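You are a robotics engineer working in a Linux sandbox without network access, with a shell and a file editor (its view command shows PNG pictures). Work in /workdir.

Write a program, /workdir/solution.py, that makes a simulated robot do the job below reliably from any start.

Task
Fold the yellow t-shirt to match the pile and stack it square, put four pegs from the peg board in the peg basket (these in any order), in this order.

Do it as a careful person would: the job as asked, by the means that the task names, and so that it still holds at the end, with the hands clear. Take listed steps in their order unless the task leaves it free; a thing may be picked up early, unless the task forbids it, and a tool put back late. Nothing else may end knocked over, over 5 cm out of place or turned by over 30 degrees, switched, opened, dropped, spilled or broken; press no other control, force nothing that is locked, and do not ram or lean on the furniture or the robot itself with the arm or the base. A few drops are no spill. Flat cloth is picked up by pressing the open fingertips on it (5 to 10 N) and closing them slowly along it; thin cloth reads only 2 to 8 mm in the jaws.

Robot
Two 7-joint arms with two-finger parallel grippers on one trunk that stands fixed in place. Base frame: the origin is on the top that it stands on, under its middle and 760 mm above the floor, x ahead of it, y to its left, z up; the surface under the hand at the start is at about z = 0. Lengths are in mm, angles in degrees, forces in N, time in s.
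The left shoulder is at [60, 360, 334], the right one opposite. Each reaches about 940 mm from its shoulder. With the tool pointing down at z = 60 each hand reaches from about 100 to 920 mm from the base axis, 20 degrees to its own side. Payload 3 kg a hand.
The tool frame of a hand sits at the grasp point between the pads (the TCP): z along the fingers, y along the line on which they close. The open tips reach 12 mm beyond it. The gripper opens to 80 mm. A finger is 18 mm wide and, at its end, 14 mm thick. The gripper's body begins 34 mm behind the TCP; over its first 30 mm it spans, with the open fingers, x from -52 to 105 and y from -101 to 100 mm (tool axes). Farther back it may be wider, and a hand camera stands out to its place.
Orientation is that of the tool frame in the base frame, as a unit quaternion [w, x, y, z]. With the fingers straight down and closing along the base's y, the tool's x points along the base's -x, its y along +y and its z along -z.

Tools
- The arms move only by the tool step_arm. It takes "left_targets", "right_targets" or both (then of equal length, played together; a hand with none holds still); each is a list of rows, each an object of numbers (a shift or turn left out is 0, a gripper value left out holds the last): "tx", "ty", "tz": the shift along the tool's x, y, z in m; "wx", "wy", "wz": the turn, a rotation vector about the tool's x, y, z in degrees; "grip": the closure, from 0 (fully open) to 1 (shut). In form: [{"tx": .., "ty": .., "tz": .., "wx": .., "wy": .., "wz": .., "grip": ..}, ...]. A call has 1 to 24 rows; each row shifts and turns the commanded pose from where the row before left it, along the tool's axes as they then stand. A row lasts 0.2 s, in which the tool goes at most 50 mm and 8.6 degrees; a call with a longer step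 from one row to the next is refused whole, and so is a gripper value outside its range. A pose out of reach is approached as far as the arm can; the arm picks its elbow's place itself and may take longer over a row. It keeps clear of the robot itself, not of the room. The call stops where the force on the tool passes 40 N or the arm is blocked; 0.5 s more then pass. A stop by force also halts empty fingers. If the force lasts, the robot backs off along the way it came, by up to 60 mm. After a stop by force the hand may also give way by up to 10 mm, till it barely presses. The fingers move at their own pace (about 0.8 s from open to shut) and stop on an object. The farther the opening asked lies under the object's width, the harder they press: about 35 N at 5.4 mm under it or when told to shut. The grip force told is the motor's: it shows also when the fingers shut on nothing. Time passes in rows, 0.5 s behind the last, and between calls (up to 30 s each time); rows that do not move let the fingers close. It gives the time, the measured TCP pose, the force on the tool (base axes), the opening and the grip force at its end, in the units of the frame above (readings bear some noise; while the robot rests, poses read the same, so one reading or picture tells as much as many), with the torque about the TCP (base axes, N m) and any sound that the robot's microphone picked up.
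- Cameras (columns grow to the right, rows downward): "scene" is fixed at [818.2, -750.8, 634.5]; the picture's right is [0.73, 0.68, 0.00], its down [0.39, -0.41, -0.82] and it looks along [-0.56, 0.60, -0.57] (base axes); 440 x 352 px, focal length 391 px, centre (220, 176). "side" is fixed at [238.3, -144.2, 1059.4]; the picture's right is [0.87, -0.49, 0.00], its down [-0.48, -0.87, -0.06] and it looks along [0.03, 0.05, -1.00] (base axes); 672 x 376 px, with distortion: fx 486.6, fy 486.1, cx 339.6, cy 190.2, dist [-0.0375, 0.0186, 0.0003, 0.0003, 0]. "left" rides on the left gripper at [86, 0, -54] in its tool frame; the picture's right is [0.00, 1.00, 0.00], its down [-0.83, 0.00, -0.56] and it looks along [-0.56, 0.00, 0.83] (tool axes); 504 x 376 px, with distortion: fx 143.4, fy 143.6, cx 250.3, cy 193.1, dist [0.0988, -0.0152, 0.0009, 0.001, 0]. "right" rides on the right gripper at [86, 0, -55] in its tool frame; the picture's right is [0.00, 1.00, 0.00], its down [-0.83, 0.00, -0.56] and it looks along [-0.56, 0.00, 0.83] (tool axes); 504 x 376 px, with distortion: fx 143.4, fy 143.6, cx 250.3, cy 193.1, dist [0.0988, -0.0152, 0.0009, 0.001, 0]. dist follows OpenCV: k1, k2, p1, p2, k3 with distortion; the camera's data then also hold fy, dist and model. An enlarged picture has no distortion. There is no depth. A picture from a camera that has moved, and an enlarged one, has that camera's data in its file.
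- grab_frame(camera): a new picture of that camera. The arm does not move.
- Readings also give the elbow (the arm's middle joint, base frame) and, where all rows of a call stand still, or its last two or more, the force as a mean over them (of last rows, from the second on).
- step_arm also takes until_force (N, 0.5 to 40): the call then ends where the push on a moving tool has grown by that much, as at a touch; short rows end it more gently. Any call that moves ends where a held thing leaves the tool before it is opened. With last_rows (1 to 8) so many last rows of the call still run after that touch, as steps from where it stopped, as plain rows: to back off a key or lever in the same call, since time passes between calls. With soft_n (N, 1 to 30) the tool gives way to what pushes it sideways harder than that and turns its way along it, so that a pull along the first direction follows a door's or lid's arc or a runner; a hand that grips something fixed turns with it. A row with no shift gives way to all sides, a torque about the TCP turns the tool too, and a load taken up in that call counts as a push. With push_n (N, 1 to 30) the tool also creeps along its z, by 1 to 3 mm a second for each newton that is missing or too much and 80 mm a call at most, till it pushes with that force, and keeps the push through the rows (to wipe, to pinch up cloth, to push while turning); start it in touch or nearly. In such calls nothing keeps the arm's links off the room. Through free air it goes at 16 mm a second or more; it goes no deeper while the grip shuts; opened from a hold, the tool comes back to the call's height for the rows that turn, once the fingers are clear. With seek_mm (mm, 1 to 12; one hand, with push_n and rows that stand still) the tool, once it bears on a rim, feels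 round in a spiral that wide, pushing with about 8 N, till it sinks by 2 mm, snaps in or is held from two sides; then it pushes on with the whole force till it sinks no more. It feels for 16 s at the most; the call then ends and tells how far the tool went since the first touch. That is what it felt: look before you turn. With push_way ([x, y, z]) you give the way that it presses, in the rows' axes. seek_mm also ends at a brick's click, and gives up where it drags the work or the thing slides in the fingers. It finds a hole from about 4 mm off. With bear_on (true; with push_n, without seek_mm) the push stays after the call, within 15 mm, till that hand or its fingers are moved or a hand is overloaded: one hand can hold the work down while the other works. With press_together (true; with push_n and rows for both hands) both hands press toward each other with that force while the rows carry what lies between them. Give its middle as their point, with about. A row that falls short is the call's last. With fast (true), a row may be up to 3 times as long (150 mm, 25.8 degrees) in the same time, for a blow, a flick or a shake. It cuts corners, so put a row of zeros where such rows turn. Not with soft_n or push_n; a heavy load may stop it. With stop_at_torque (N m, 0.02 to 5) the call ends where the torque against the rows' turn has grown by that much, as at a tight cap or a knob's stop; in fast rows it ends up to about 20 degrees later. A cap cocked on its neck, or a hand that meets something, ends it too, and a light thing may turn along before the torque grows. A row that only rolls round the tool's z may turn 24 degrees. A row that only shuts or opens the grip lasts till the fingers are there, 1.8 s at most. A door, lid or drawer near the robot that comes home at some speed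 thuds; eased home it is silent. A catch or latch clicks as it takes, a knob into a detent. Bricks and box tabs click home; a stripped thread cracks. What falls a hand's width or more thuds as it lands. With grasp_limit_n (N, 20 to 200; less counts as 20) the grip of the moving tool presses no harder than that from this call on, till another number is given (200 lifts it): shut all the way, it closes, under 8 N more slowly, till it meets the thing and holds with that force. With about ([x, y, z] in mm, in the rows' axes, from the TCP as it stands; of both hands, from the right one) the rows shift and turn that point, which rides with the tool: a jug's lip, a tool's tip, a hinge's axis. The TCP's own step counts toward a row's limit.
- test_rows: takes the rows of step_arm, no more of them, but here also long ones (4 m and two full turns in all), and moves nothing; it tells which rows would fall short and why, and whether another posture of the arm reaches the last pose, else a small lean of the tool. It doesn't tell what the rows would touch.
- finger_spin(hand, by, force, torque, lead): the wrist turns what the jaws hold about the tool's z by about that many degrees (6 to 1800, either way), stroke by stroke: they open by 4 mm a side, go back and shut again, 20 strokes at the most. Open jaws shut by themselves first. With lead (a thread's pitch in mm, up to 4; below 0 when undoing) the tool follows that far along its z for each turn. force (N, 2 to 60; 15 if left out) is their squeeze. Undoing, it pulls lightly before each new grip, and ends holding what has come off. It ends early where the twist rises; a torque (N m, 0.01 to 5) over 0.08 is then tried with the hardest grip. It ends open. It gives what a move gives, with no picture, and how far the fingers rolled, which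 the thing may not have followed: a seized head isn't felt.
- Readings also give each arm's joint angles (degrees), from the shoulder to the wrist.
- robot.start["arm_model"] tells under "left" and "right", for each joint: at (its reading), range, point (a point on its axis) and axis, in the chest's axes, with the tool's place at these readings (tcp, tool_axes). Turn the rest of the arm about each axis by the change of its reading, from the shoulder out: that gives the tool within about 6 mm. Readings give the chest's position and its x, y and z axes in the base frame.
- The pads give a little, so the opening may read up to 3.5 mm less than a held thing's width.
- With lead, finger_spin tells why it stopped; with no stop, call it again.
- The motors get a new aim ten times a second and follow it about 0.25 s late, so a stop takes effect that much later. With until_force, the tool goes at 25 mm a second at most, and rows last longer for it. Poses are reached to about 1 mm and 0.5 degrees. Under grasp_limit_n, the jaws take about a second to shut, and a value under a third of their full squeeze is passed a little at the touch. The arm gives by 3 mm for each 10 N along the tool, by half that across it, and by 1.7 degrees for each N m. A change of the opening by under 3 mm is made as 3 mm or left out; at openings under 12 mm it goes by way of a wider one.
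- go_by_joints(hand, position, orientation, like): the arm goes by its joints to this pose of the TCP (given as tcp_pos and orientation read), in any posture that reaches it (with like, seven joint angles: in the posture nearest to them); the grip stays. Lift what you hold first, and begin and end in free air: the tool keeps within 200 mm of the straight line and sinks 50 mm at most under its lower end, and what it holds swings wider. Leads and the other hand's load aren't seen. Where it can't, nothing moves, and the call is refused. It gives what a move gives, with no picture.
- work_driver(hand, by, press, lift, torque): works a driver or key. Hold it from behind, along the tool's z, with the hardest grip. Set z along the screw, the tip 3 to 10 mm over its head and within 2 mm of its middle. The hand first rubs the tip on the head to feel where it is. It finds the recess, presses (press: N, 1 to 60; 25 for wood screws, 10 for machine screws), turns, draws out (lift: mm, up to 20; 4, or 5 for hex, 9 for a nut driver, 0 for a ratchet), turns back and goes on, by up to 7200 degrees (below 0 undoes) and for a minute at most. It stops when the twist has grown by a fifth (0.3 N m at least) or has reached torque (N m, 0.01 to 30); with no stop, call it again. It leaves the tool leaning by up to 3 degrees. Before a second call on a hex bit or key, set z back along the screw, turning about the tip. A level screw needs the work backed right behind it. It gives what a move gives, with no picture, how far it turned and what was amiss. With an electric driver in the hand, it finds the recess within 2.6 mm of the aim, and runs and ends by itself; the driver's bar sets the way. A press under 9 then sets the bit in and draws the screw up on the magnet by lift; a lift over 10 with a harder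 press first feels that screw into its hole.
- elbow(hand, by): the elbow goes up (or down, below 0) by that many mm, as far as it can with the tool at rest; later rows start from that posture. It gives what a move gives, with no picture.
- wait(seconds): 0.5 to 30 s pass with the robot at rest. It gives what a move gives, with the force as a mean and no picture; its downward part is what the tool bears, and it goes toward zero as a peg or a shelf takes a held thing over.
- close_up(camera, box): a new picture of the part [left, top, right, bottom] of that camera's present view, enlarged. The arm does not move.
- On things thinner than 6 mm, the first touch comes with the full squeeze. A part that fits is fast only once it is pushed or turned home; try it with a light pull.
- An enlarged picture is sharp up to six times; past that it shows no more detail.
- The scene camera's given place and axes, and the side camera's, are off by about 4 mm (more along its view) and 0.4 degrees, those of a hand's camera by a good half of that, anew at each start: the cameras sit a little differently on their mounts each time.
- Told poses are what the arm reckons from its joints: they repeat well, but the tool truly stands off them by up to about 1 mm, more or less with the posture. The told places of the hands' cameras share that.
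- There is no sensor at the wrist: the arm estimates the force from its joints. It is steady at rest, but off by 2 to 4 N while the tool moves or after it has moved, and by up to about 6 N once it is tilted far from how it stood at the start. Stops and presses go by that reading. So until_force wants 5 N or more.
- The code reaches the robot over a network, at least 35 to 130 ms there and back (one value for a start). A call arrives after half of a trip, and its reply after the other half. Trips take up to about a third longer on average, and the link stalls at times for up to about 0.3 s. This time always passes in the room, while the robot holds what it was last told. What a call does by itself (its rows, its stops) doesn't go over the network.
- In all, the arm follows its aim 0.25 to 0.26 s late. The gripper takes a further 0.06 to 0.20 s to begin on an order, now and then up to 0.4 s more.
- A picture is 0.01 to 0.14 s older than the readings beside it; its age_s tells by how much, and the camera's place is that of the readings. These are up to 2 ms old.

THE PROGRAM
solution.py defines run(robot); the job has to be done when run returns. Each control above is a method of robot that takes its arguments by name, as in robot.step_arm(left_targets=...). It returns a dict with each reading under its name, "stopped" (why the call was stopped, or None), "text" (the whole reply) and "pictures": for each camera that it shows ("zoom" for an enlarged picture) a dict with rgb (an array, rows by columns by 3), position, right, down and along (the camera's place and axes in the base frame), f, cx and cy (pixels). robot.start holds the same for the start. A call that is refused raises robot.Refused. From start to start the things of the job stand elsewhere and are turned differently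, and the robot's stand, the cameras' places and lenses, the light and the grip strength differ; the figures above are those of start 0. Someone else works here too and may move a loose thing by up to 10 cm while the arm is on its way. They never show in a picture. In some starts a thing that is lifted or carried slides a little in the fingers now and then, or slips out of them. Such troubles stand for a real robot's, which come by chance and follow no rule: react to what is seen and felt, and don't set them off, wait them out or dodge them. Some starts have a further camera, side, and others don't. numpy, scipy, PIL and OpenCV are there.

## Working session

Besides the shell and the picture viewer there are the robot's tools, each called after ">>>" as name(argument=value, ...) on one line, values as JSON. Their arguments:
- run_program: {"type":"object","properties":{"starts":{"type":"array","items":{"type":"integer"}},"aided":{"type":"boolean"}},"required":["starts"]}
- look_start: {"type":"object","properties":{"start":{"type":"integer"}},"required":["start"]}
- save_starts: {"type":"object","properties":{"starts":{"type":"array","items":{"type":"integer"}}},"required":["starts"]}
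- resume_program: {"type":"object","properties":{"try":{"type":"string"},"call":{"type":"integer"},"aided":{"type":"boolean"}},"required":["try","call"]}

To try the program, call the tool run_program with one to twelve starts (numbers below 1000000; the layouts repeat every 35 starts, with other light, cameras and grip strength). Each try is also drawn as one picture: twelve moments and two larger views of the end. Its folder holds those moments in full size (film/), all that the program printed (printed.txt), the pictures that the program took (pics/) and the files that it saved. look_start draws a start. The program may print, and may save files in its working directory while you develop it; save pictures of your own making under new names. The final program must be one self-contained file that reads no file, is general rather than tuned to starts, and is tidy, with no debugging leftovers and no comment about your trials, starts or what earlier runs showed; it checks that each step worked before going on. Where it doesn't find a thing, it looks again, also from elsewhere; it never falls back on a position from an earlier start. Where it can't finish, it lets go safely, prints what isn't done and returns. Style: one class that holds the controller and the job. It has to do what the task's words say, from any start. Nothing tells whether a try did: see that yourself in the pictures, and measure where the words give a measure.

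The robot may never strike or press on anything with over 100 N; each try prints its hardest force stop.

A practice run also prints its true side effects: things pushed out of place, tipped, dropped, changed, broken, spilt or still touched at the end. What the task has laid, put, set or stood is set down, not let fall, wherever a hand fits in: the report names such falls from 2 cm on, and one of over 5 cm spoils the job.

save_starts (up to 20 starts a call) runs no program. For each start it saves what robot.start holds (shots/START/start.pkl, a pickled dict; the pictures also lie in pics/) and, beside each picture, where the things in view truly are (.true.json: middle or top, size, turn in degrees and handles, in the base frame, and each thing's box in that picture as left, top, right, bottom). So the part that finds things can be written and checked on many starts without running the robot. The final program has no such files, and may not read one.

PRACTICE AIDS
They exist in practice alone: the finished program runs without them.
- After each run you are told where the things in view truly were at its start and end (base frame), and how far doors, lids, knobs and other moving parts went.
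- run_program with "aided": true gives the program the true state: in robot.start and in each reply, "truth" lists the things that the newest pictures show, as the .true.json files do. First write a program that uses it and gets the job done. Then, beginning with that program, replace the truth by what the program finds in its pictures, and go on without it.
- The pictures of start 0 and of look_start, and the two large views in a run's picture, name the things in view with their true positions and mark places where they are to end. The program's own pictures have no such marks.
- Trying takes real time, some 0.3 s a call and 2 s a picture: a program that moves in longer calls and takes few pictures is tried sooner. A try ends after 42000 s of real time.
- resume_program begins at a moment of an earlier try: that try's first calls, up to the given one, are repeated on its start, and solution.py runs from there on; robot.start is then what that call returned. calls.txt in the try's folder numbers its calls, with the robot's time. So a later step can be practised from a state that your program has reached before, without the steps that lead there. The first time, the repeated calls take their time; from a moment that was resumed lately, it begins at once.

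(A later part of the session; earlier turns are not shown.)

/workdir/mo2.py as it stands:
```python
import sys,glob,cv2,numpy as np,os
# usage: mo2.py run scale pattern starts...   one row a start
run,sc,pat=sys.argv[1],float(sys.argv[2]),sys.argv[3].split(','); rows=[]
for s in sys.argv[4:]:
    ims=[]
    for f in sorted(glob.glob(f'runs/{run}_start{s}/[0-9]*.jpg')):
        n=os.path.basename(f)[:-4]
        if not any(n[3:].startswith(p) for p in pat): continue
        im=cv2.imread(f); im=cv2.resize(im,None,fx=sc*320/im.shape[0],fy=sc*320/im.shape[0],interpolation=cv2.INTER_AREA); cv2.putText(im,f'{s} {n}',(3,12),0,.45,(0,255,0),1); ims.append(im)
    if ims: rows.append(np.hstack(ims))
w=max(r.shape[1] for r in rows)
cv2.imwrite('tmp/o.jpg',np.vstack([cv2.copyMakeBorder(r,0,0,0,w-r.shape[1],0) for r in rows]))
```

View /workdir/tmp/o.jpg

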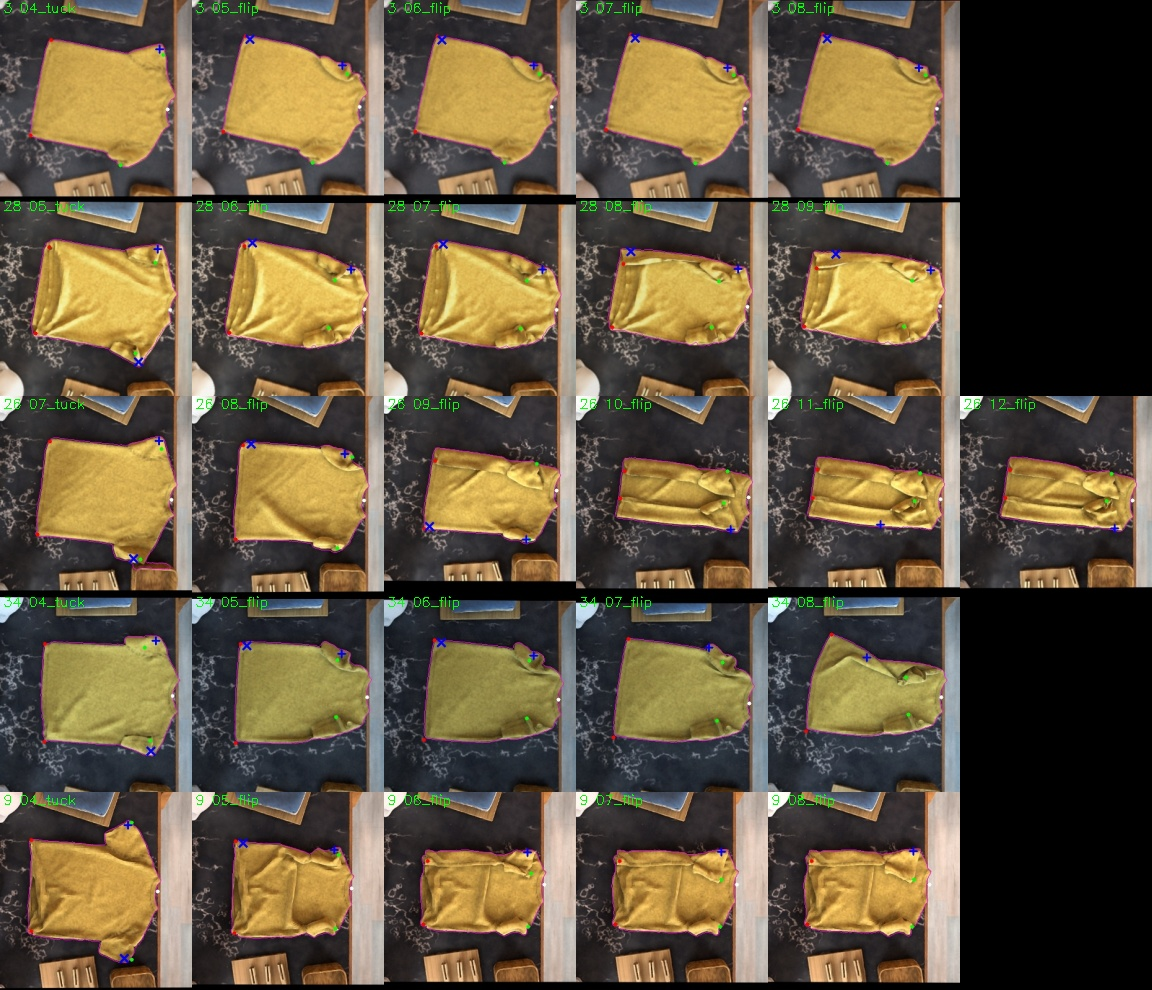

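```bash
cd /workdir; for s in 1 15 18 24 25 30; do echo == $s; awk '/_pile /{p=1} p' runs/014_start$s/log.txt | grep "push_n\|_hang\|_over \|_down\|_stack\|lean " | cut -c1-150; done; python3 mo2.py 014 0.7 hang,over,down,stack,oblique 18 24 25 30
```

```text
== 1
[2274|132.2] pinch {'push_n': 7} 5 L 608 -5 16 (0 0 13) F -1 0 7 w4.2 g33 j49/-18 R 587 -144 15 (1 -0 13) F 1 1 7 w0.0 g25 j-55/-129
[2370|136.7] pinch {'push_n': 7} 5 R 587 -142 15 (0 -1 1) F -1 0 7 w2.0 g33 j-55/-129
    keep 10_hang [[341.0, -96.0, 62.0], [322.0, 38.0, 105.0], [370.0, -36.0, 397.0], [428.0, -110.0, 320.0]] [418.0, -25.0, 474.0] 0.12 496.0
    lean 21.0 low 52.8
    keep 12_over [[391.0, 234.0, 57.0], [335.0, 331.0, 95.0], [333.0, 311.0, 388.0], [441.0, 251.0, 318.0]] [403.0, 322.0, 471.0] 0.1 495.0
    keep 13_down [[397.0, 243.0, 53.0], [335.0, 453.0, 13.0], [373.0, 327.0, 59.0], [454.0, 164.0, 7.0]] [333.0, 306.0, 95.0] 0.38 115.0
    keep 14_stack [[397.0, 244.0, 53.0], [336.0, 453.0, 13.0], [374.0, 328.0, 59.0], [454.0, 161.0, 4.0]] [296.0, 301.0, 76.0] 0.4 95.0
[2788|197.1] set_down 3 R 563 -432 66 (-0 0 0) F 0 0 1 w15.5 g33 j22/-2
[2799|200.4] set_down {'until_force': 5} 13 R 563 -432 18 (0 0 -3) F -0 -0 1 w15.5 g33 j29/-1
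[2802|201.6] set_down 2 R 563 -433 19 (0 0 0) F -0 -0 1 w25.5 g0 j29/-1
[2803|202.6] set_down 2 R 563 -432 79 (0 -0 0) F 0 0 0 w25.5 g0 j20/-1
[2853|220.7] set_down 3 R 526 -426 66 (-1 1 0) F 0 1 2 w15.5 g33 j18/-10
[2864|224.1] set_down {'until_force': 5} 13 R 525 -426 18 (1 0 -3) F 1 0 2 w15.5 g33 j26/-6
[2867|225.3] set_down 2 R 525 -426 19 (-0 0 0) F 1 0 1 w25.5 g0 j26/-6
[2869|226.3] set_down 2 R 524 -425 79 (1 -0 -0) F -0 0 1 w25.5 g0 j16/-10
[2927|245.9] set_down 3 R 539 -407 65 (-0 0 1) F -0 0 0 w15.5 g33 j21/-19
[2937|248.2] set_down {'until_force': 5} 13 R 539 -406 38 (-0 -1 -23) F -0 1 2 w15.5 g33 j25/-16
[2941|249.4] set_down 2 R 539 -407 39 (0 0 -0) F -0 1 1 w25.5 g0 j25/-16
[2943|250.4] set_down 2 R 538 -407 100 (1 0 -0) F 1 1 0 w25.5 g0 j15/-23
[3051|293.1] set_down 3 R 531 -447 66 (1 0 0) F -0 0 1 w15.5 g33 j26/-40
[3063|295.7] set_down {'until_force': 5} 13 R 532 -447 34 (0 0 -19) F 1 1 2 w15.5 g33 j31/-34
[3068|296.9] set_down 2 R 532 -446 35 (-0 -0 0) F 1 1 1 w25.5 g0 j31/-34
[3070|297.8] set_down 2 R 532 -447 95 (0 0 0) F 0 0 0 w25.5 g0 j21/-45
== 15
[2968|160.3] pinch {'push_n': 7} 5 L 598 49 18 (0 0 11) F -0 -0 7 w0.0 g18 j54/41 R 596 -89 16 (-0 -1 13) F -2 -2 8 w5.5 g6 j40/-8
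[3067|165.9] pinch {'push_n': 7} 5 L 597 49 15 (1 0 4) F 0 -1 6 w0.0 g14 j54/40
[3157|170.7] pinch {'push_n': 7} 5 L 597 48 15 (-0 0 1) F -1 0 7 w0.0 g18 j54/40
[3281|201.9] set_down 3 R 551 -362 66 (0 -0 0) F 2 -1 -1 w15.8 g23 j23/-25
[3291|205.3] set_down {'until_force': 5} 13 R 551 -363 18 (0 0 -3) F 2 -1 0 w15.8 g23 j30/-18
[3295|206.5] set_down 2 R 551 -363 19 (0 0 0) F 1 -2 -2 w25.6 g0 j30/-18
[3296|207.5] set_down 2 R 551 -362 79 (0 -1 0) F 0 -1 -1 w25.6 g0 j20/-26
[3347|228.2] set_down 3 R 512 -362 66 (0 1 0) F 1 -2 -0 w15.8 g22 j18/-24
[3356|231.6] set_down {'until_force': 5} 13 R 512 -361 18 (-0 -1 -3) F 1 -1 0 w15.8 g23 j26/-16
[3359|232.8] set_down 2 R 512 -361 19 (0 0 -0) F 2 -1 -2 w25.6 g0 j26/-16
[3360|233.8] set_down 2 R 511 -361 79 (0 -0 0) F 0 -1 0 w25.6 g0 j16/-26
[3406|255.7] set_down 9 L 498 -206 40 (0 -0 -0) F 0 -0 0 w15.8 g23 j52/-1
[3412|258.2] set_down {'until_force': 5} 8 L 498 -207 13 (-0 1 -3) F 1 1 0 w15.8 g23 j55/-1
[3414|259.4] set_down 2 L 498 -206 14 (0 -0 0) F -1 1 1 w25.6 g0 j55/-1
[3416|260.3] set_down 2 L 497 -205 74 (1 -1 -0) F 1 0 -0 w25.6 g0 j48/0
[3449|278.2] set_down 3 R 528 -334 66 (0 0 0) F -1 1 -0 w15.4 g24 j20/-26
[3455|280.7] set_down {'until_force': 5} 13 R 528 -334 35 (-0 -0 -20) F 2 -1 0 w15.4 g23 j25/-21
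[3457|281.9] set_down 2 R 529 -334 36 (-0 0 0) F 1 -3 -0 w26.6 g0 j25/-21
[3458|283.0] set_down 2 R 528 -334 96 (1 -0 0) F 1 -1 -1 w26.6 g0 j15/-30
[3507|305.3] set_down 3 R 526 -375 66 (1 1 -0) F 2 -0 -0 w15.6 g23 j28/-46
[3514|307.7] set_down {'until_force': 5} 13 R 527 -374 38 (0 -0 -23) F 0 1 0 w15.6 g23 j32/-40
[3517|309.3] set_down 2 R 527 -374 39 (0 0 0) F 1 -0 -0 w25.6 g0 j31/-40
[3518|310.4] set_down 2 R 527 -374 99 (-0 -0 0) F 2 0 0 w25.6 g0 j22/-53
== 18
[2809|177.0] pinch {'push_n': 7} 5 L 600 9 17 (1 -0 11) F -2 -1 7 w3.1 g4 j51/29 R 578 -128 16 (1 -1 12) F -0 -2 7 w1.4 g21 j36/5
    keep 11_hang [[374.0, -102.0, 50.0], [364.0, 51.0, 85.0], [360.0, 43.0, 379.0], [372.0, -52.0, 324.0]] [430.0, -40.0, 457.0] 0.12 485.0
    lean 14.0 low 43.4
    keep 13_over [[365.0, 226.0, 46.0], [351.0, 393.0, 84.0], [356.0, 396.0, 376.0], [346.0, 300.0, 303.0]] [423.0, 311.0, 450.0] 0.13 482.0
    keep 14_down [[367.0, 229.0, 38.0], [357.0, 403.0, 54.0], [406.0, 382.0, 75.0], [443.0, 271.0, 63.0]] [333.0, 331.0, 91.0] 0.29 115.0
    keep 15_stack [[367.0, 229.0, 38.0], [356.0, 403.0, 54.0], [408.0, 382.0, 76.0], [444.0, 271.0, 61.0]] [294.0, 342.0, 61.0] 0.32 92.0
[3241|240.3] set_down 3 R 557 -386 66 (0 0 0) F 1 2 2 w15.7 g21 j21/-5
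[3253|243.9] set_down {'until_force': 5} 13 R 558 -386 18 (-0 1 -3) F -0 1 3 w15.7 g21 j29/-4
[3256|245.1] set_down 2 R 557 -386 19 (0 0 0) F 1 0 2 w25.5 g0 j28/-4
[3258|246.4] set_down 3 R 557 -386 78 (1 -0 0) F 2 0 -0 w25.5 g0 j19/-6
[3317|268.6] set_down 3 R 516 -385 65 (1 -0 1) F 0 1 4 w15.7 g21 j17/-15
[3327|272.1] set_down {'until_force': 5} 13 R 518 -385 18 (-1 -1 -3) F 2 1 1 w15.7 g20 j26/-9
[3330|273.3] set_down 2 R 518 -385 19 (0 0 -0) F 0 0 3 w25.5 g0 j25/-9
[3331|274.3] set_down 2 R 518 -386 79 (-0 1 0) F 1 -1 2 w25.5 g0 j15/-15
[3378|296.0] set_down 3 R 530 -368 66 (1 0 0) F 3 0 2 w15.7 g22 j19/-20
[3384|298.5] set_down {'until_force': 5} 13 R 532 -367 37 (-0 -0 -22) F 3 -1 2 w15.7 g22 j24/-16
[3387|299.7] set_down 2 R 532 -367 38 (-0 0 -0) F 3 -0 3 w25.5 g0 j24/-17
[3389|301.5] set_down 2 R 532 -367 98 (0 -0 0) F 1 -1 0 w25.5 g0 j14/-24
[3470|342.9] set_down 10 R 400 -40 39 (0 0 1) F 0 2 3 w15.7 g21 j31/0
[3476|345.3] set_down {'until_force': 5} 8 R 400 -40 15 (-0 -0 -5) F -0 2 2 w15.7 g21 j35/0
[3479|346.5] set_down 2 R 400 -40 16 (0 0 -0) F 2 1 2 w25.5 g0 j34/0
[3480|347.7] set_down 3 R 400 -41 76 (0 1 0) F 2 2 0 w25.5 g0 j26/0
[3523|365.5] set_down 3 R 531 -408 67 (-0 1 -1) F 2 2 2 w15.7 g21 j19/-17
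[3531|368.1] set_down {'until_force': 5} 13 R 531 -408 35 (0 1 -20) F 0 1 4 w15.7 g21 j24/-13
[3535|369.4] set_down 2 R 531 -408 36 (-0 -0 0) F 2 0 1 w25.5 g0 j24/-13
[3536|370.4] set_down 2 R 531 -408 96 (1 -0 0) F 1 1 -0 w25.5 g0 j14/-20
== 24
[2931|190.2] pinch {'push_n': 7} 5 L 551 57 20 (0 -0 8) F 1 -1 7 w4.1 g10 j-72/-113 R 549 -83 16 (0 -0 11) F 0 1 7 w2.5 g30 j35/1
    keep 13_hang [[293.0, -30.0, 104.0], [311.0, 33.0, 116.0], [372.0, 40.0, 462.0], [324.0, -46.0, 400.0]] [394.0, 15.0, 460.0] 0.11 490.0
    lean 32.0 low 67.7
    keep 15_over [[320.0, 254.0, 103.0], [284.0, 355.0, 115.0], [361.0, 402.0, 459.0], [359.0, 302.0, 406.0]] [399.0, 395.0, 456.0] 0.14 487.0
    keep 16_down [[348.0, 256.0, 54.0], [299.0, 404.0, 62.0], [294.0, 362.0, 100.0], [369.0, 271.0, 67.0]] [329.0, 345.0, 101.0] 0.27 123.0
    keep 17_stack [[348.0, 255.0, 53.0], [299.0, 406.0, 63.0], [262.0, 335.0, 76.0], [368.0, 271.0, 67.0]] [292.0, 327.0, 83.0] 0.3 116.0
[3301|239.5] set_down 3 R 505 -359 65 (1 -1 1) F -0 -0 -0 w15.5 g30 j16/-8
[3312|242.9] set_down {'until_force': 5} 13 R 507 -360 18 (-1 0 -3) F 1 0 -0 w15.5 g30 j24/-4
[3314|244.1] set_down 2 R 506 -360 19 (0 -0 0) F 1 0 -1 w25.6 g0 j24/-4
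[3316|245.1] set_down 2 R 506 -360 80 (0 0 -0) F 0 -1 -1 w25.6 g0 j13/-8
[3376|268.9] set_down 10 L 400 -40 39 (0 -0 1) F -0 -1 1 w15.5 g30 j30/21
[3382|271.3] set_down {'until_force': 5} 8 L 400 -40 13 (-0 -0 -3) F 0 -2 1 w15.5 g30 j34/19
[3384|272.5] set_down 2 L 400 -40 14 (0 0 -0) F 0 -1 0 w25.6 g0 j34/19
[3386|273.4] set_down 2 L 400 -40 74 (0 0 0) F 0 -1 -1 w25.6 g0 j25/25
[3426|293.0] set_down 3 R 468 -356 66 (0 1 -0) F -0 2 -0 w15.5 g31 j12/-3
[3435|296.4] set_down {'until_force': 5} 13 R 468 -356 19 (-0 0 -4) F 0 1 -0 w15.5 g30 j21/-1
[3438|297.8] set_down 2 R 469 -356 20 (-0 -0 -0) F 1 1 -0 w25.6 g0 j21/-2
[3439|298.7] set_down 2 R 468 -355 80 (1 -1 0) F -0 0 -0 w25.6 g0 j9/-4
[3488|322.8] set_down 10 L 399 -40 40 (1 -0 0) F 1 -0 1 w15.5 g30 j32/29
[3494|325.2] set_down {'until_force': 5} 8 L 401 -40 13 (-1 0 -3) F 1 1 2 w15.5 g30 j36/25
[3496|326.4] set_down 2 L 401 -40 14 (0 -0 -0) F 1 1 1 w25.6 g0 j36/25
[3498|327.6] set_down 3 L 401 -40 74 (-0 0 -0) F 2 -1 -2 w25.6 g0 j28/33
[3532|345.2] set_down 3 R 487 -333 66 (-0 1 -0) F -1 0 -1 w15.5 g30 j14/-4
[3539|347.7] set_down {'until_force': 5} 13 R 487 -332 37 (-0 1 -22) F 2 -1 -0 w15.5 g30 j19/-3
[3541|348.9] set_down 2 R 487 -333 39 (0 0 -0) F 2 -1 -1 w26.5 g0 j19/-3
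[3543|349.9] set_down 2 R 487 -332 100 (-0 -0 -1) F 0 -1 -1 w26.5 g0 j8/-5
[3591|374.6] set_down 10 L 400 -40 40 (0 0 0) F 0 -2 1 w15.4 g30 j43/47
[3596|377.1] set_down {'until_force': 5} 8 L 401 -41 13 (-1 1 -3) F -1 -2 1 w15.4 g30 j46/43
[3598|378.2] set_down 2 L 401 -41 14 (0 0 -0) F -1 -2 -1 w26.5 g0 j46/43
[3600|379.2] set_down 2 L 400 -40 74 (1 -0 0) F 0 -1 -2 w26.5 g0 j38/51
[3695|422.1] set_down 3 R 481 -369 66 (0 -0 0) F -0 0 -1 w15.4 g30 j14/-18
[3705|424.7] set_down {'until_force': 5} 13 R 482 -369 35 (-1 -1 -20) F -0 -1 -1 w15.4 g30 j20/-12
[3708|425.9] set_down 2 R 482 -368 36 (0 -0 0) F -0 -1 -1 w26.5 g0 j20/-12
[3709|426.9] set_down 2 R 481 -368 96 (1 0 0) F -1 1 -1 w26.5 g0 j8/-22
== 25
[2809|176.3] pinch {'push_n': 7} 5 L 598 -9 20 (-0 -0 8) F 1 1 6 w2.4 g30 j51/30 R 584 -148 17 (-1 -1 12) F -1 -2 7 w5.6 g20 j36/-10
    keep 13_hang [[348.0, -98.0, 79.0], [359.0, 13.0, 85.0], [326.0, -12.0, 394.0], [361.0, -60.0, 365.0]] [416.0, -66.0, 469.0] 0.1 487.0
    lean 20.0 low 51.5
    keep 15_over [[354.0, 262.0, 81.0], [321.0, 361.0, 83.0], [312.0, 347.0, 387.0], [355.0, 278.0, 362.0]] [413.0, 301.0, 467.0] 0.1 483.0
    keep 16_down [[364.0, 173.0, 3.0], [345.0, 372.0, 53.0], [374.0, 347.0, 65.0], [399.0, 286.0, 70.0]] [336.0, 292.0, 92.0] 0.3 107.0
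    keep 17_stack [[364.0, 173.0, 3.0], [345.0, 373.0, 53.0], [376.0, 346.0, 66.0], [401.0, 286.0, 71.0]] [272.0, 296.0, 48.0] 0.35 92.0
[3199|226.2] set_down 3 R 559 -415 66 (-0 -1 0) F -1 -2 -2 w15.7 g31 j24/-25
[3212|229.7] set_down {'until_force': 5} 13 R 559 -417 18 (-0 1 -3) F 0 -2 -2 w15.7 g31 j31/-19
[3215|230.9] set_down 2 R 559 -416 20 (-0 -1 -0) F 0 -2 -2 w25.6 g0 j31/-19
[3217|232.0] set_down 2 R 558 -417 79 (1 1 1) F 1 -2 -4 w25.6 g0 j22/-26
[3282|253.2] set_down 3 R 520 -426 66 (-0 -0 -0) F 0 -2 -1 w15.7 g31 j22/-35
[3294|256.7] set_down {'until_force': 5} 13 R 520 -426 18 (-0 -0 -3) F -0 -3 -0 w15.7 g31 j30/-26
[3298|257.9] set_down 2 R 520 -426 20 (-0 -0 -0) F -1 -2 -1 w25.6 g0 j30/-26
[3300|258.9] set_down 2 R 520 -426 79 (0 0 0) F 0 0 -2 w25.6 g0 j20/-37
[3413|306.7] set_down 3 R 527 -395 66 (0 1 -0) F 1 -3 -1 w15.5 g31 j26/-43
[3419|308.9] set_down {'until_force': 5} 13 R 527 -395 42 (0 0 -27) F -0 -3 -2 w15.5 g31 j30/-38
[3422|310.1] set_down 2 R 527 -395 43 (0 0 0) F -0 -4 -3 w26.6 g0 j29/-38
[3424|311.5] set_down 3 R 526 -394 104 (0 -0 -0) F -0 -3 -3 w26.6 g0 j20/-50
[3494|345.9] set_down 11 R 401 -40 40 (-1 0 0) F 0 -2 -3 w15.5 g31 j35/-42
[3499|348.1] set_down {'until_force': 5} 8 R 401 -40 16 (-1 -0 -6) F -0 -2 -4 w15.5 g31 j38/-39
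[3502|349.4] set_down 2 R 400 -39 17 (0 -0 -0) F -1 -2 -4 w25.4 g0 j38/-39
[3503|350.4] set_down 2 R 401 -40 77 (-0 1 0) F -0 -2 -5 w25.4 g0 j28/-44
[3539|368.2] set_down 3 R 536 -435 65 (-0 -1 1) F -2 -2 -1 w15.7 g31 j35/-53
[3548|370.9] set_down {'until_force': 5} 13 R 535 -436 34 (1 -0 -19) F -2 -3 -1 w15.7 g31 j38/-47
[3551|372.1] set_down 2 R 535 -436 35 (-0 0 0) F -2 -4 -3 w25.6 g0 j38/-47
[3552|373.1] set_down 2 R 534 -436 96 (0 0 -0) F -1 -3 -2 w25.6 g0 j31/-59
== 30
[2363|136.7] pinch {'push_n': 7} 5 L 596 -21 16 (0 0 12) F -1 2 7 w2.9 g9 j52/28 R 581 -160 16 (1 -0 12) F -1 2 7 w4.2 g14 j35/5
    keep 09_hang [[353.0, -97.0, 81.0], [336.0, -62.0, 88.0], [375.0, 13.0, 373.0], [323.0, -111.0, 383.0]] [406.0, -69.0, 480.0] 0.1 489.0
    lean 14.0 low 43.4
    keep 11_over [[425.0, 248.0, 77.0], [390.0, 250.0, 88.0], [368.0, 335.0, 373.0], [405.0, 201.0, 380.0]] [442.0, 287.0, 480.0] 0.09 490.0
    keep 12_down [[415.0, 227.0, 53.0], [395.0, 263.0, 53.0], [402.0, 329.0, 75.0], [456.0, 232.0, 61.0]] [380.0, 254.0, 93.0] 0.24 103.0
    keep 13_stack [[415.0, 227.0, 53.0], [395.0, 263.0, 53.0], [405.0, 331.0, 75.0], [456.0, 232.0, 61.0]] [337.0, 243.0, 53.0] 0.27 95.0
[2751|188.4] set_down 3 R 554 -427 66 (1 -1 -0) F -0 1 -1 w15.5 g42 j21/1
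[2760|191.8] set_down {'until_force': 5} 13 R 555 -427 18 (0 -0 -3) F -0 0 -2 w15.5 g42 j28/1
[2762|192.9] set_down 2 R 554 -427 19 (0 0 0) F -0 0 -2 w25.5 g0 j28/1
[2764|194.1] set_down 3 R 554 -427 79 (0 -0 -0) F -0 -1 -1 w25.5 g0 j19/2
[2829|214.7] set_down 3 R 515 -426 67 (-0 -0 -1) F -2 1 -1 w15.5 g43 j17/-7
[2842|218.0] set_down {'until_force': 5} 13 R 515 -426 18 (-0 -0 -3) F -0 1 0 w15.5 g42 j25/-4
[2845|219.2] set_down 2 R 515 -426 19 (-0 0 0) F -0 2 0 w25.5 g0 j25/-3
[2847|220.3] set_down 3 R 514 -427 79 (1 0 -0) F -0 0 -1 w25.5 g0 j15/-6
[2899|239.6] set_down 3 R 530 -404 66 (-0 0 -0) F -2 -0 -1 w15.3 g42 j18/-11
[2908|241.9] set_down {'until_force': 5} 13 R 530 -403 38 (0 -1 -23) F -1 0 0 w15.3 g42 j23/-9
[2911|243.1] set_down 2 R 530 -403 39 (-0 0 0) F -1 0 -0 w26.4 g0 j23/-9
[2913|244.2] set_down 2 R 530 -404 99 (-0 0 -0) F -0 -1 -1 w26.4 g0 j13/-13
[3028|288.6] set_down 10 L 400 -39 38 (-0 -1 2) F 0 2 0 w15.5 g42 j30/19
[3038|291.0] set_down {'until_force': 5} 8 L 400 -40 14 (0 0 -4) F 1 2 0 w15.5 g42 j33/16
[3042|292.1] set_down 2 L 400 -40 15 (-0 0 0) F 1 2 -1 w25.5 g0 j33/16
[3044|293.1] set_down 2 L 401 -40 76 (-1 0 -1) F 0 2 0 w25.5 g0 j24/22
[3102|311.3] set_down 3 R 533 -445 66 (0 1 0) F 1 -1 1 w15.5 g42 j20/-16
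[3113|313.8] set_down {'until_force': 5} 13 R 534 -444 35 (-0 0 -20) F -1 -0 1 w15.5 g42 j25/-13
[3117|314.9] set_down 2 R 534 -444 36 (0 -0 0) F -0 -0 -0 w25.5 g0 j25/-13
[3119|315.9] set_down 2 R 533 -444 96 (1 0 -0) F -1 -1 -1 w25.5 g0 j15/-18
```

View /workdir/tmp/o.jpg

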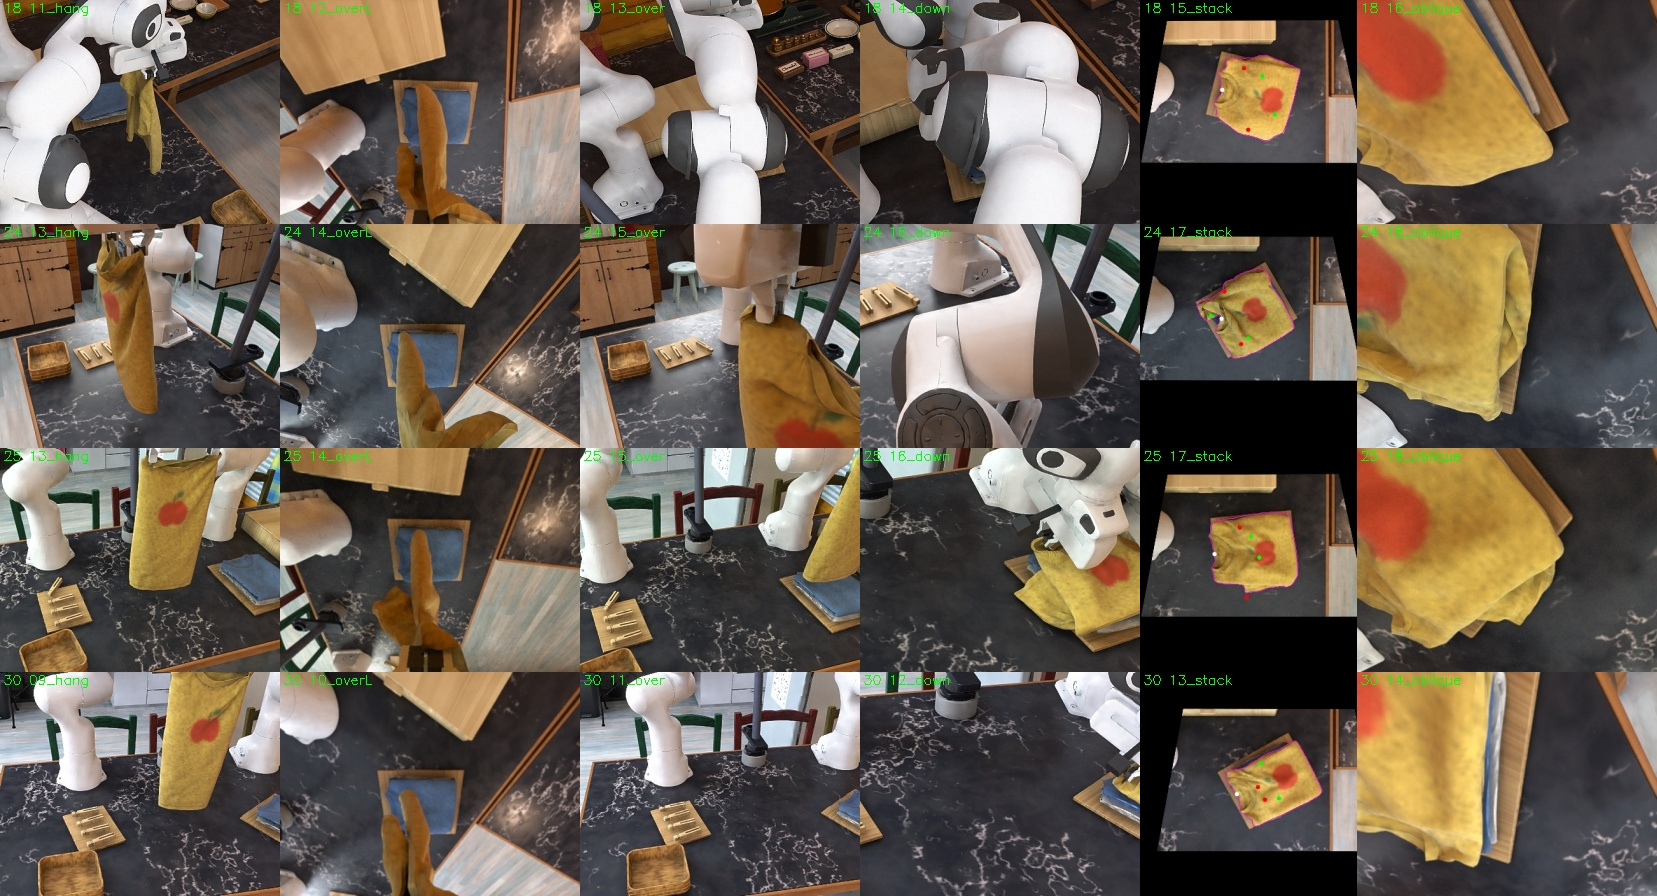

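```bash
cd /workdir; ls; wc -l src/*.py; cat src/a_geo.py
```

```text
build.py
dev
mo.py
mo2.py
mont.py
pics
runs
shots
solution.py
src
src_013
start0
tmp
  305 src/a_geo.py
  220 src/b_move.py
  444 src/c_cloth.py
  207 src/d_pegs.py
 1176 total
"""Folds the yellow t-shirt and stacks it on its pile, then puts the four pegs in their basket.

The shirt is shaken out and laid face down with its collar away from the robot. Its sides are folded in, it is
lifted by the shoulders, and it is laid on the pile in one to-and-fro stroke that folds it in half, collar on top.
Everything is found in pictures of the hand cameras, redrawn as plans of the table. Units are mm and degrees.
"""
import contextlib
import itertools

import cv2
import numpy as np
from numpy.linalg import norm
from scipy import ndimage as ndi
from scipy.spatial.transform import Rotation

HANDS = ('left', 'right')
SIDE = {'left': 1.0, 'right': -1.0}
OTHER = {'left': 'right', 'right': 'left'}
SHOULDER = {'left': np.array([60.0, 360.0]), 'right': np.array([60.0, -360.0])}
SHOULDER_HEIGHT = 334
WRIST_SPAN = (222, 690)
BODY = np.array([(x, y, -34) for x in (-40, 0, 40) for y in (-100, -50, 0, 50, 100)]
                + [(x, y, -38) for x in (75, 105) for y in (-25, 25)], float)

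CELL = 2.0
ORIGIN = np.array([-40.0, -600.0])
GRID = np.dstack(np.meshgrid(ORIGIN[0] + CELL * np.arange(400), ORIGIN[1] + CELL * np.arange(600)))
X, Y = GRID[..., 0], GRID[..., 1]

SHIRT = np.array([(0, 155), (130, 155), (237, 181), (275, 210), (310, 236), (350, 185)], float)
FOLD = 95
PILE_TOP = 52
PILE_SIZE = np.array([224.0, 184.0])
BASKET_HALF = np.array([75.0, 65.0])
RIM = 50


def unit(v):
    return np.asarray(v, float) / max(norm(v), 1e-9)


def heading(deg):
    return np.array([np.cos(np.radians(deg)), np.sin(np.radians(deg))])


def axes(deg):
    return np.array([heading(deg), heading(deg + 90)])


def angle(v):
    return float(np.degrees(np.arctan2(v[1], v[0])))


def wrap(deg, near=0.0, period=360):
    return near + (deg - near + period / 2) % period - period / 2


def at(xy, z):
    return np.array([xy[0], xy[1], z], float)


def box(middle, half_x, half_y):
    return [at(np.add(middle, (x, y)), 0) for x in (-half_x, half_x) for y in (-half_y, half_y)]


def attitude(yaw, lean):
    """Tool axes for fingers that point down, turned by yaw and leaning toward the level vector lean."""
    turn = Rotation.from_rotvec([lean[1], -lean[0], 0], degrees=True) * Rotation.from_euler('z', yaw, degrees=True)
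    return turn.as_matrix() @ np.diag([-1.0, 1.0, -1.0])


def strain(hand, pos, lean):
    """By how much a pose puts the wrist too near to its shoulder or too far from it."""
    fingers = attitude(0, lean)[:, 2]
    flange = np.asarray(pos, float) - at(SHOULDER[hand], SHOULDER_HEIGHT) - 207 * fingers
    level = at(flange, 0)
    span = norm(flange - 88 * unit(level - fingers * (level @ fingers)))
    return max(WRIST_SPAN[0] - span, span - WRIST_SPAN[1], 0)


def reachable(hand, pos, lean=(0, 0), way=None):
    """The lean nearest to the given one, changed along way, with which the arm reaches pos."""
    way = unit(pos[:2] - SHOULDER[hand]) if way is None else way
    leans = [np.asarray(lean, float) + k * way for k in sorted(range(-40, 41), key=abs)]
    easy = next((tried for tried in leans if strain(hand, pos, tried) == 0), None)
    return min(leans, key=lambda tried: strain(hand, pos, tried)) if easy is None else easy


def project(pic, points):
    d = np.asarray(points, float) - pic['position']
    depth = d @ pic['along']
    depth = np.where(depth > 1.0, depth, np.nan)
    x, y = d @ pic['right'] / depth, d @ pic['down'] / depth
    if pic.get('dist') is not None:
        k1, k2, _, _, k3 = pic['dist']
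        r = np.minimum(x * x + y * y, 4.5)
        x, y = np.array([x, y]) * (1 + r * (k1 + r * (k2 + r * k3)))
    return np.stack([pic['cx'] + pic['f'] * x, pic['cy'] + pic.get('fy', pic['f']) * y], -1)


def flatten(pic, z, grid=GRID):
    """A picture redrawn as a plan of the level z, and which of the plan's cells it shows."""
    uv = project(pic, np.dstack([grid, np.full(grid.shape[:2], float(z))]))
    u, v = np.moveaxis(np.nan_to_num(uv, nan=-9.0).astype(np.float32) - 0.5, 2, 0)
    height, width = pic['rgb'].shape[:2]
    seen = (u >= 0) & (u <= width - 1) & (v >= 0) & (v <= height - 1)
    return cv2.remap(pic['rgb'], u.copy(), v.copy(), cv2.INTER_LINEAR).astype(np.float32), seen


def tones(image, seen):
    """The warm cells (wood and the shirt), the blue ones, and of the warm ones the yellow and the red."""
    bright = image.max(2)
    table = np.median(image[seen & (bright <= np.percentile(bright[seen], 25))], 0) + 8
    balanced, level = image / (table / table.mean()) ** 0.7, table.mean() - 8
    r, g, b = np.moveaxis(cv2.GaussianBlur(balanced, (0, 0), 0.6), 2, 0)
    warm = seen & (r - b > 0.36 * r) & (r - b > 0.3 * level + 8)
    blue = seen & (b - r > 0.22 * b) & (b > 1.3 * level + 10)
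    tint = np.log(cv2.GaussianBlur(balanced, (0, 0), 1.0) + 4) @ (-1.4, 2.4, -1)
    return warm & (r - b > 0.45 * level + 8), blue, warm & (tint > 0.28), warm & (tint < -0.4)


def disc(mm):
    n = 2 * int(round(mm / CELL)) + 1
    return cv2.getStructuringElement(cv2.MORPH_ELLIPSE, (n, n))


def grow(mask, *steps):
    for mm in steps:
        mask = (cv2.dilate if mm > 0 else cv2.erode)(mask.astype(np.uint8), disc(abs(mm))) > 0
    return mask


def area(mask):
    return float(mask.sum()) * CELL ** 2


def parts(mask, least):
    """The connected parts of a mask that have at least that area, the largest first."""
    labels, n = ndi.label(mask)
    sizes = np.bincount(labels.ravel(), minlength=n + 1)[1:] * CELL ** 2
    return [ndi.binary_fill_holes(labels == i + 1) for i in np.argsort(-sizes) if sizes[i] >= least]


def sample(plan, points):
    cells = (np.asarray(points, float) - ORIGIN) / CELL
    values = ndi.map_coordinates(plan.astype(np.float32), cells.reshape(-1, 2).T[::-1], order=1)
    return values.reshape(cells.shape[:-1])


def window(mask, origin, direction, lengths, widths):
    """A mask sampled in a turned frame: one row for each length along the direction, one column for each width."""
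    return sample(mask, origin + np.dstack(np.meshgrid(lengths, widths, indexing='ij')) @ axes(direction)) > 0.5


def outline(mask):
    rings = cv2.findContours(mask.astype(np.uint8), cv2.RETR_EXTERNAL, cv2.CHAIN_APPROX_NONE)[0]
    return max(rings, key=len)[:, 0] * CELL + ORIGIN


def inward(mask, tip, depth):
    points = GRID[mask]
    return tip + depth * unit(points[norm(points - tip, axis=1) < 42].mean(0) - tip)


def corners(mask, radius=30):
    """Convex corners of a shape, each with the share of a disc round it that the shape fills."""
    ring, kernel = outline(mask), disc(radius).astype(np.float32)
    filled = sample(cv2.filter2D(mask.astype(np.float32), -1, kernel / kernel.sum()), ring)
    found = []
    for i in np.argsort(filled):
        if filled[i] < 0.43 and filled[i] <= filled[norm(ring - ring[i], axis=1) < radius].min():
            if all(norm(ring[i] - tip) > radius for tip, _ in found):
                found.append((ring[i], filled[i]))
    return found


def rectangle(mask, near, span):
    """Middle, direction and size of the rectangle that a shape's sides follow."""
    points, ring, fits = GRID[mask], outline(mask), []
    for direction in near + np.arange(-span, span + 0.1, 0.5):
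        low, high = np.percentile(points @ axes(direction).T, [5, 95], axis=0)
        middle, half = (low + high) / 2, (high - low) / 1.8
        miss = np.minimum(abs((abs(ring @ axes(direction).T - middle) - half).max(1)), 10).mean()
        fits.append((miss, middle @ axes(direction), direction, 2 * half))
    return min(fits, key=lambda fit: fit[0])[1:]


def find_cloth(yellow, red):
    """The largest yellow thing, with its red print, or None."""
    found = parts(grow(yellow | grow(red, -2, 8, -6), 4, -4, -4, 6), 8000)
    return next((part for part in found if area(part & yellow) > 0.5 * area(part)), None)


def straight_ends(mask):
    """Pairs of corners that could end the hem: how unlike it they are, the corners, the way into the shirt."""
    for (p, sharp_p), (q, sharp_q) in itertools.combinations(corners(mask), 2):
        half, middle, way = norm(p - q) / 2, (p + q) / 2, angle(p - q) + 90
        if not 108 < half < 168:
            continue
        way += 180 * ((GRID[mask].mean(0) - middle) @ heading(way) < 0)
        inside = window(mask, middle, way, np.arange(14, 130, 8), np.linspace(14 - half, half - 14, 20)).mean()
        before = window(mask, middle, way, np.arange(-60, -22, 6), np.linspace(-half, half, 20)).mean()
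        beside = max(window(mask, middle, way, np.arange(0, 130, 8), side * np.arange(175, 215, 5)).mean()
                     for side in (-1, 1))
        unlike = 1 - inside + before + beside + max(sharp_p + sharp_q - 0.6, 0) + abs(2 * half - 295) / 500
        yield unlike, p, q, way


def pattern(mask, hem, way):
    """A spread shirt's hem middle, axis and size, and how badly its far end fits a collar between shoulders."""
    lengths, widths = np.arange(-40, 480, CELL), np.arange(-260, 261, CELL)
    trunk = np.arange(30, 201, CELL)
    for _ in range(2):
        rows = window(mask, hem, way, trunk, widths)
        low, high = widths[rows.argmax(1)], widths[::-1][rows[:, ::-1].argmax(1)]
        slope, shift = np.polyfit(trunk, (low + high) / 2, 1)
        hem, way = hem + shift * heading(way + 90), way + np.degrees(np.arctan(slope))
    shape = window(mask, hem, way, lengths, widths)
    near, far = lengths[shape.argmax(0)], lengths[::-1][shape[::-1].argmax(0)] * shape.any(0)
    fits = []
    for shift, tilt in itertools.product(range(-50, 51, 2), np.arange(-0.15, 0.16, 0.05)):
        span = abs(widths - shift) < 100
        u = widths[span] - shift
        rest = far[span] - tilt * u - np.interp(abs(u), [0, 25, 46, 60, 100], [0, 1, 9, -3, -17])
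        fits.append((np.minimum(abs(rest - np.median(rest)), 15).mean() + 3 * abs(tilt), np.median(rest), shift))
    misfit, length, shift = min(fits)
    hem, neck = hem + np.median(near[abs(widths) < 110]) * heading(way), hem + (length, shift) @ axes(way)
    return dict(hem=hem, way=angle(neck - hem), length=norm(neck - hem), width=np.median(high - low), skew=shift,
                misfit=misfit)


def patch(middle, radius, step):
    ticks = np.arange(-radius, radius + step / 2, step)
    return np.dstack(np.meshgrid(middle[0] + ticks, middle[1] + ticks))


def find_basket(pic, near, radius, directions, edge):
    """Middle and long direction of the basket's rim, or None."""
    grid, eye = patch(near, radius + 100, CELL), pic['position']
    image, seen = flatten(pic, RIM, grid)
    on_table = eye[0] + (grid[..., 0] - eye[0]) * eye[2] / (eye[2] - RIM) < edge - 7
    woven = np.where(seen & on_table, tones(image, seen)[0] * 2.0 - 1, 0).astype(np.float32)
    fits = []
    for direction in directions:
        out = norm(np.maximum(abs(patch((0, 0), 110, CELL) @ axes(direction).T) - (BASKET_HALF - 20), 0), axis=2) - 20
        zones = (0.5, out < 0), (1, abs(out + 4) < 4), (-1, abs(out - 4) < 4)
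        kernel = sum(weight * zone / zone.sum() for weight, zone in zones).astype(np.float32)
        score = cv2.filter2D(woven, -1, kernel, borderType=cv2.BORDER_CONSTANT)
        score[norm(grid - near, axis=2) > radius] = 0
        cell = np.unravel_index(score.argmax(), score.shape)
        fits.append((score[cell], grid[cell], direction))
    score, middle, direction = max(fits, key=lambda fit: fit[0])
    return (middle, direction) if score > 1.2 else None


def finger_room(spot, yaw, gap, pegs):
    """How far the open fingers at a spot stay from the pegs."""
    tips = spot + [(x, side * (gap / 2 + y)) for x in (-9, 0, 9) for y in (0, 7, 14) for side in (-1, 1)] @ axes(yaw)
    return min(((abs((tips - middle) @ axes(way).T) - (44, 8)).max(1).min() for _, middle, way in pegs), default=99)


def find_pegs(pic, grid, free, directions):
    """Pale, slotted bars of a peg's size on the free cells of a plan: (score, middle, direction), the clearest first."""
    step = grid[0, 1, 0] - grid[0, 0, 0]
    image, seen = flatten(pic, 24, grid)
    if not (seen & free).any():
        return []
    warm, _, yellow, _ = tones(image, seen)
    free = free & seen & ~grow(yellow, -8, 12)
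    red, green, blue = np.moveaxis(np.log(image + 4), 2, 0)
    table = seen & (red <= np.percentile(red[seen], 20))
    chroma = green - blue - min(np.median((green - blue)[table]), 0.1)
    wood = free & (warm | (chroma > 0.2) & (red > np.median(red[table]) + 0.5))
    if wood.sum() * step ** 2 < 400:
        return []
    tint = np.clip(chroma / np.median(chroma[wood]) * 5 - 1.2, 0, 1) * free
    ground = np.median(blue[wood] if wood.sum() * step ** 2 > 7000 else blue[seen & free])
    pale = cv2.morphologyEx(np.clip(blue - ground, 0, 0.55) * tint, cv2.MORPH_CLOSE, disc(4 * CELL / step))
    lit = np.clip(red - np.median(red[wood]) + 0.6, 0, 0.7) * tint

    def mean(plan, length, width):
        inside = np.minimum(frame - (length[0], width[0]), (length[1], width[1]) - frame)
        kernel = np.clip(inside / step + 0.5, 0, 1).prod(2).astype(np.float32)
        return cv2.filter2D(plan.astype(np.float32), -1, kernel / kernel.sum(), borderType=cv2.BORDER_CONSTANT)

    def slot(end):
        lengths = [np.sort(end * np.array(part)) for part in ((-4, 14), (14, 32), (-22, -8))]
        *dark, body = (mean(lit, length, (-1.5, 1.5)) for length in lengths)
        prongs = [mean(lit, length, side) - middle for length, middle in zip(lengths, dark) for side in ((-7, -3), (3, 7))]
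        return np.clip(np.min([body - dark[0], *prongs], 0), 0, None)

    scores = []
    for direction in directions:
        frame = patch((0, 0), 60, step) @ axes(direction).T
        steps = [mean(pale, third, (-7, 7)) - np.maximum(mean(pale, third, (-18, -11)), mean(pale, third, (11, 18)))
                 for third in ((-42, -14), (-14, 14), (14, 42))]
        steps += [mean(pale, end, (-7, 7)) - mean(pale, past, (-7, 7))
                  for end, past in (((30, 42), (47, 56)), ((-42, -30), (-56, -47)))]
        scores.append(0.6 * np.mean(steps, 0) + 0.4 * np.min(steps, 0) + np.maximum(slot(1), slot(-1)))
    best, turn, found = np.max(scores, 0), np.argmax(scores, 0), []
    while best.max() > 0.2:
        cell = np.unravel_index(best.argmax(), best.shape)
        found.append((best[cell], grid[cell], directions[turn[cell]]))
        best[(abs((grid - grid[cell]) @ axes(found[-1][2]).T) < (60, 20)).all(2)] = 0
    return found
```

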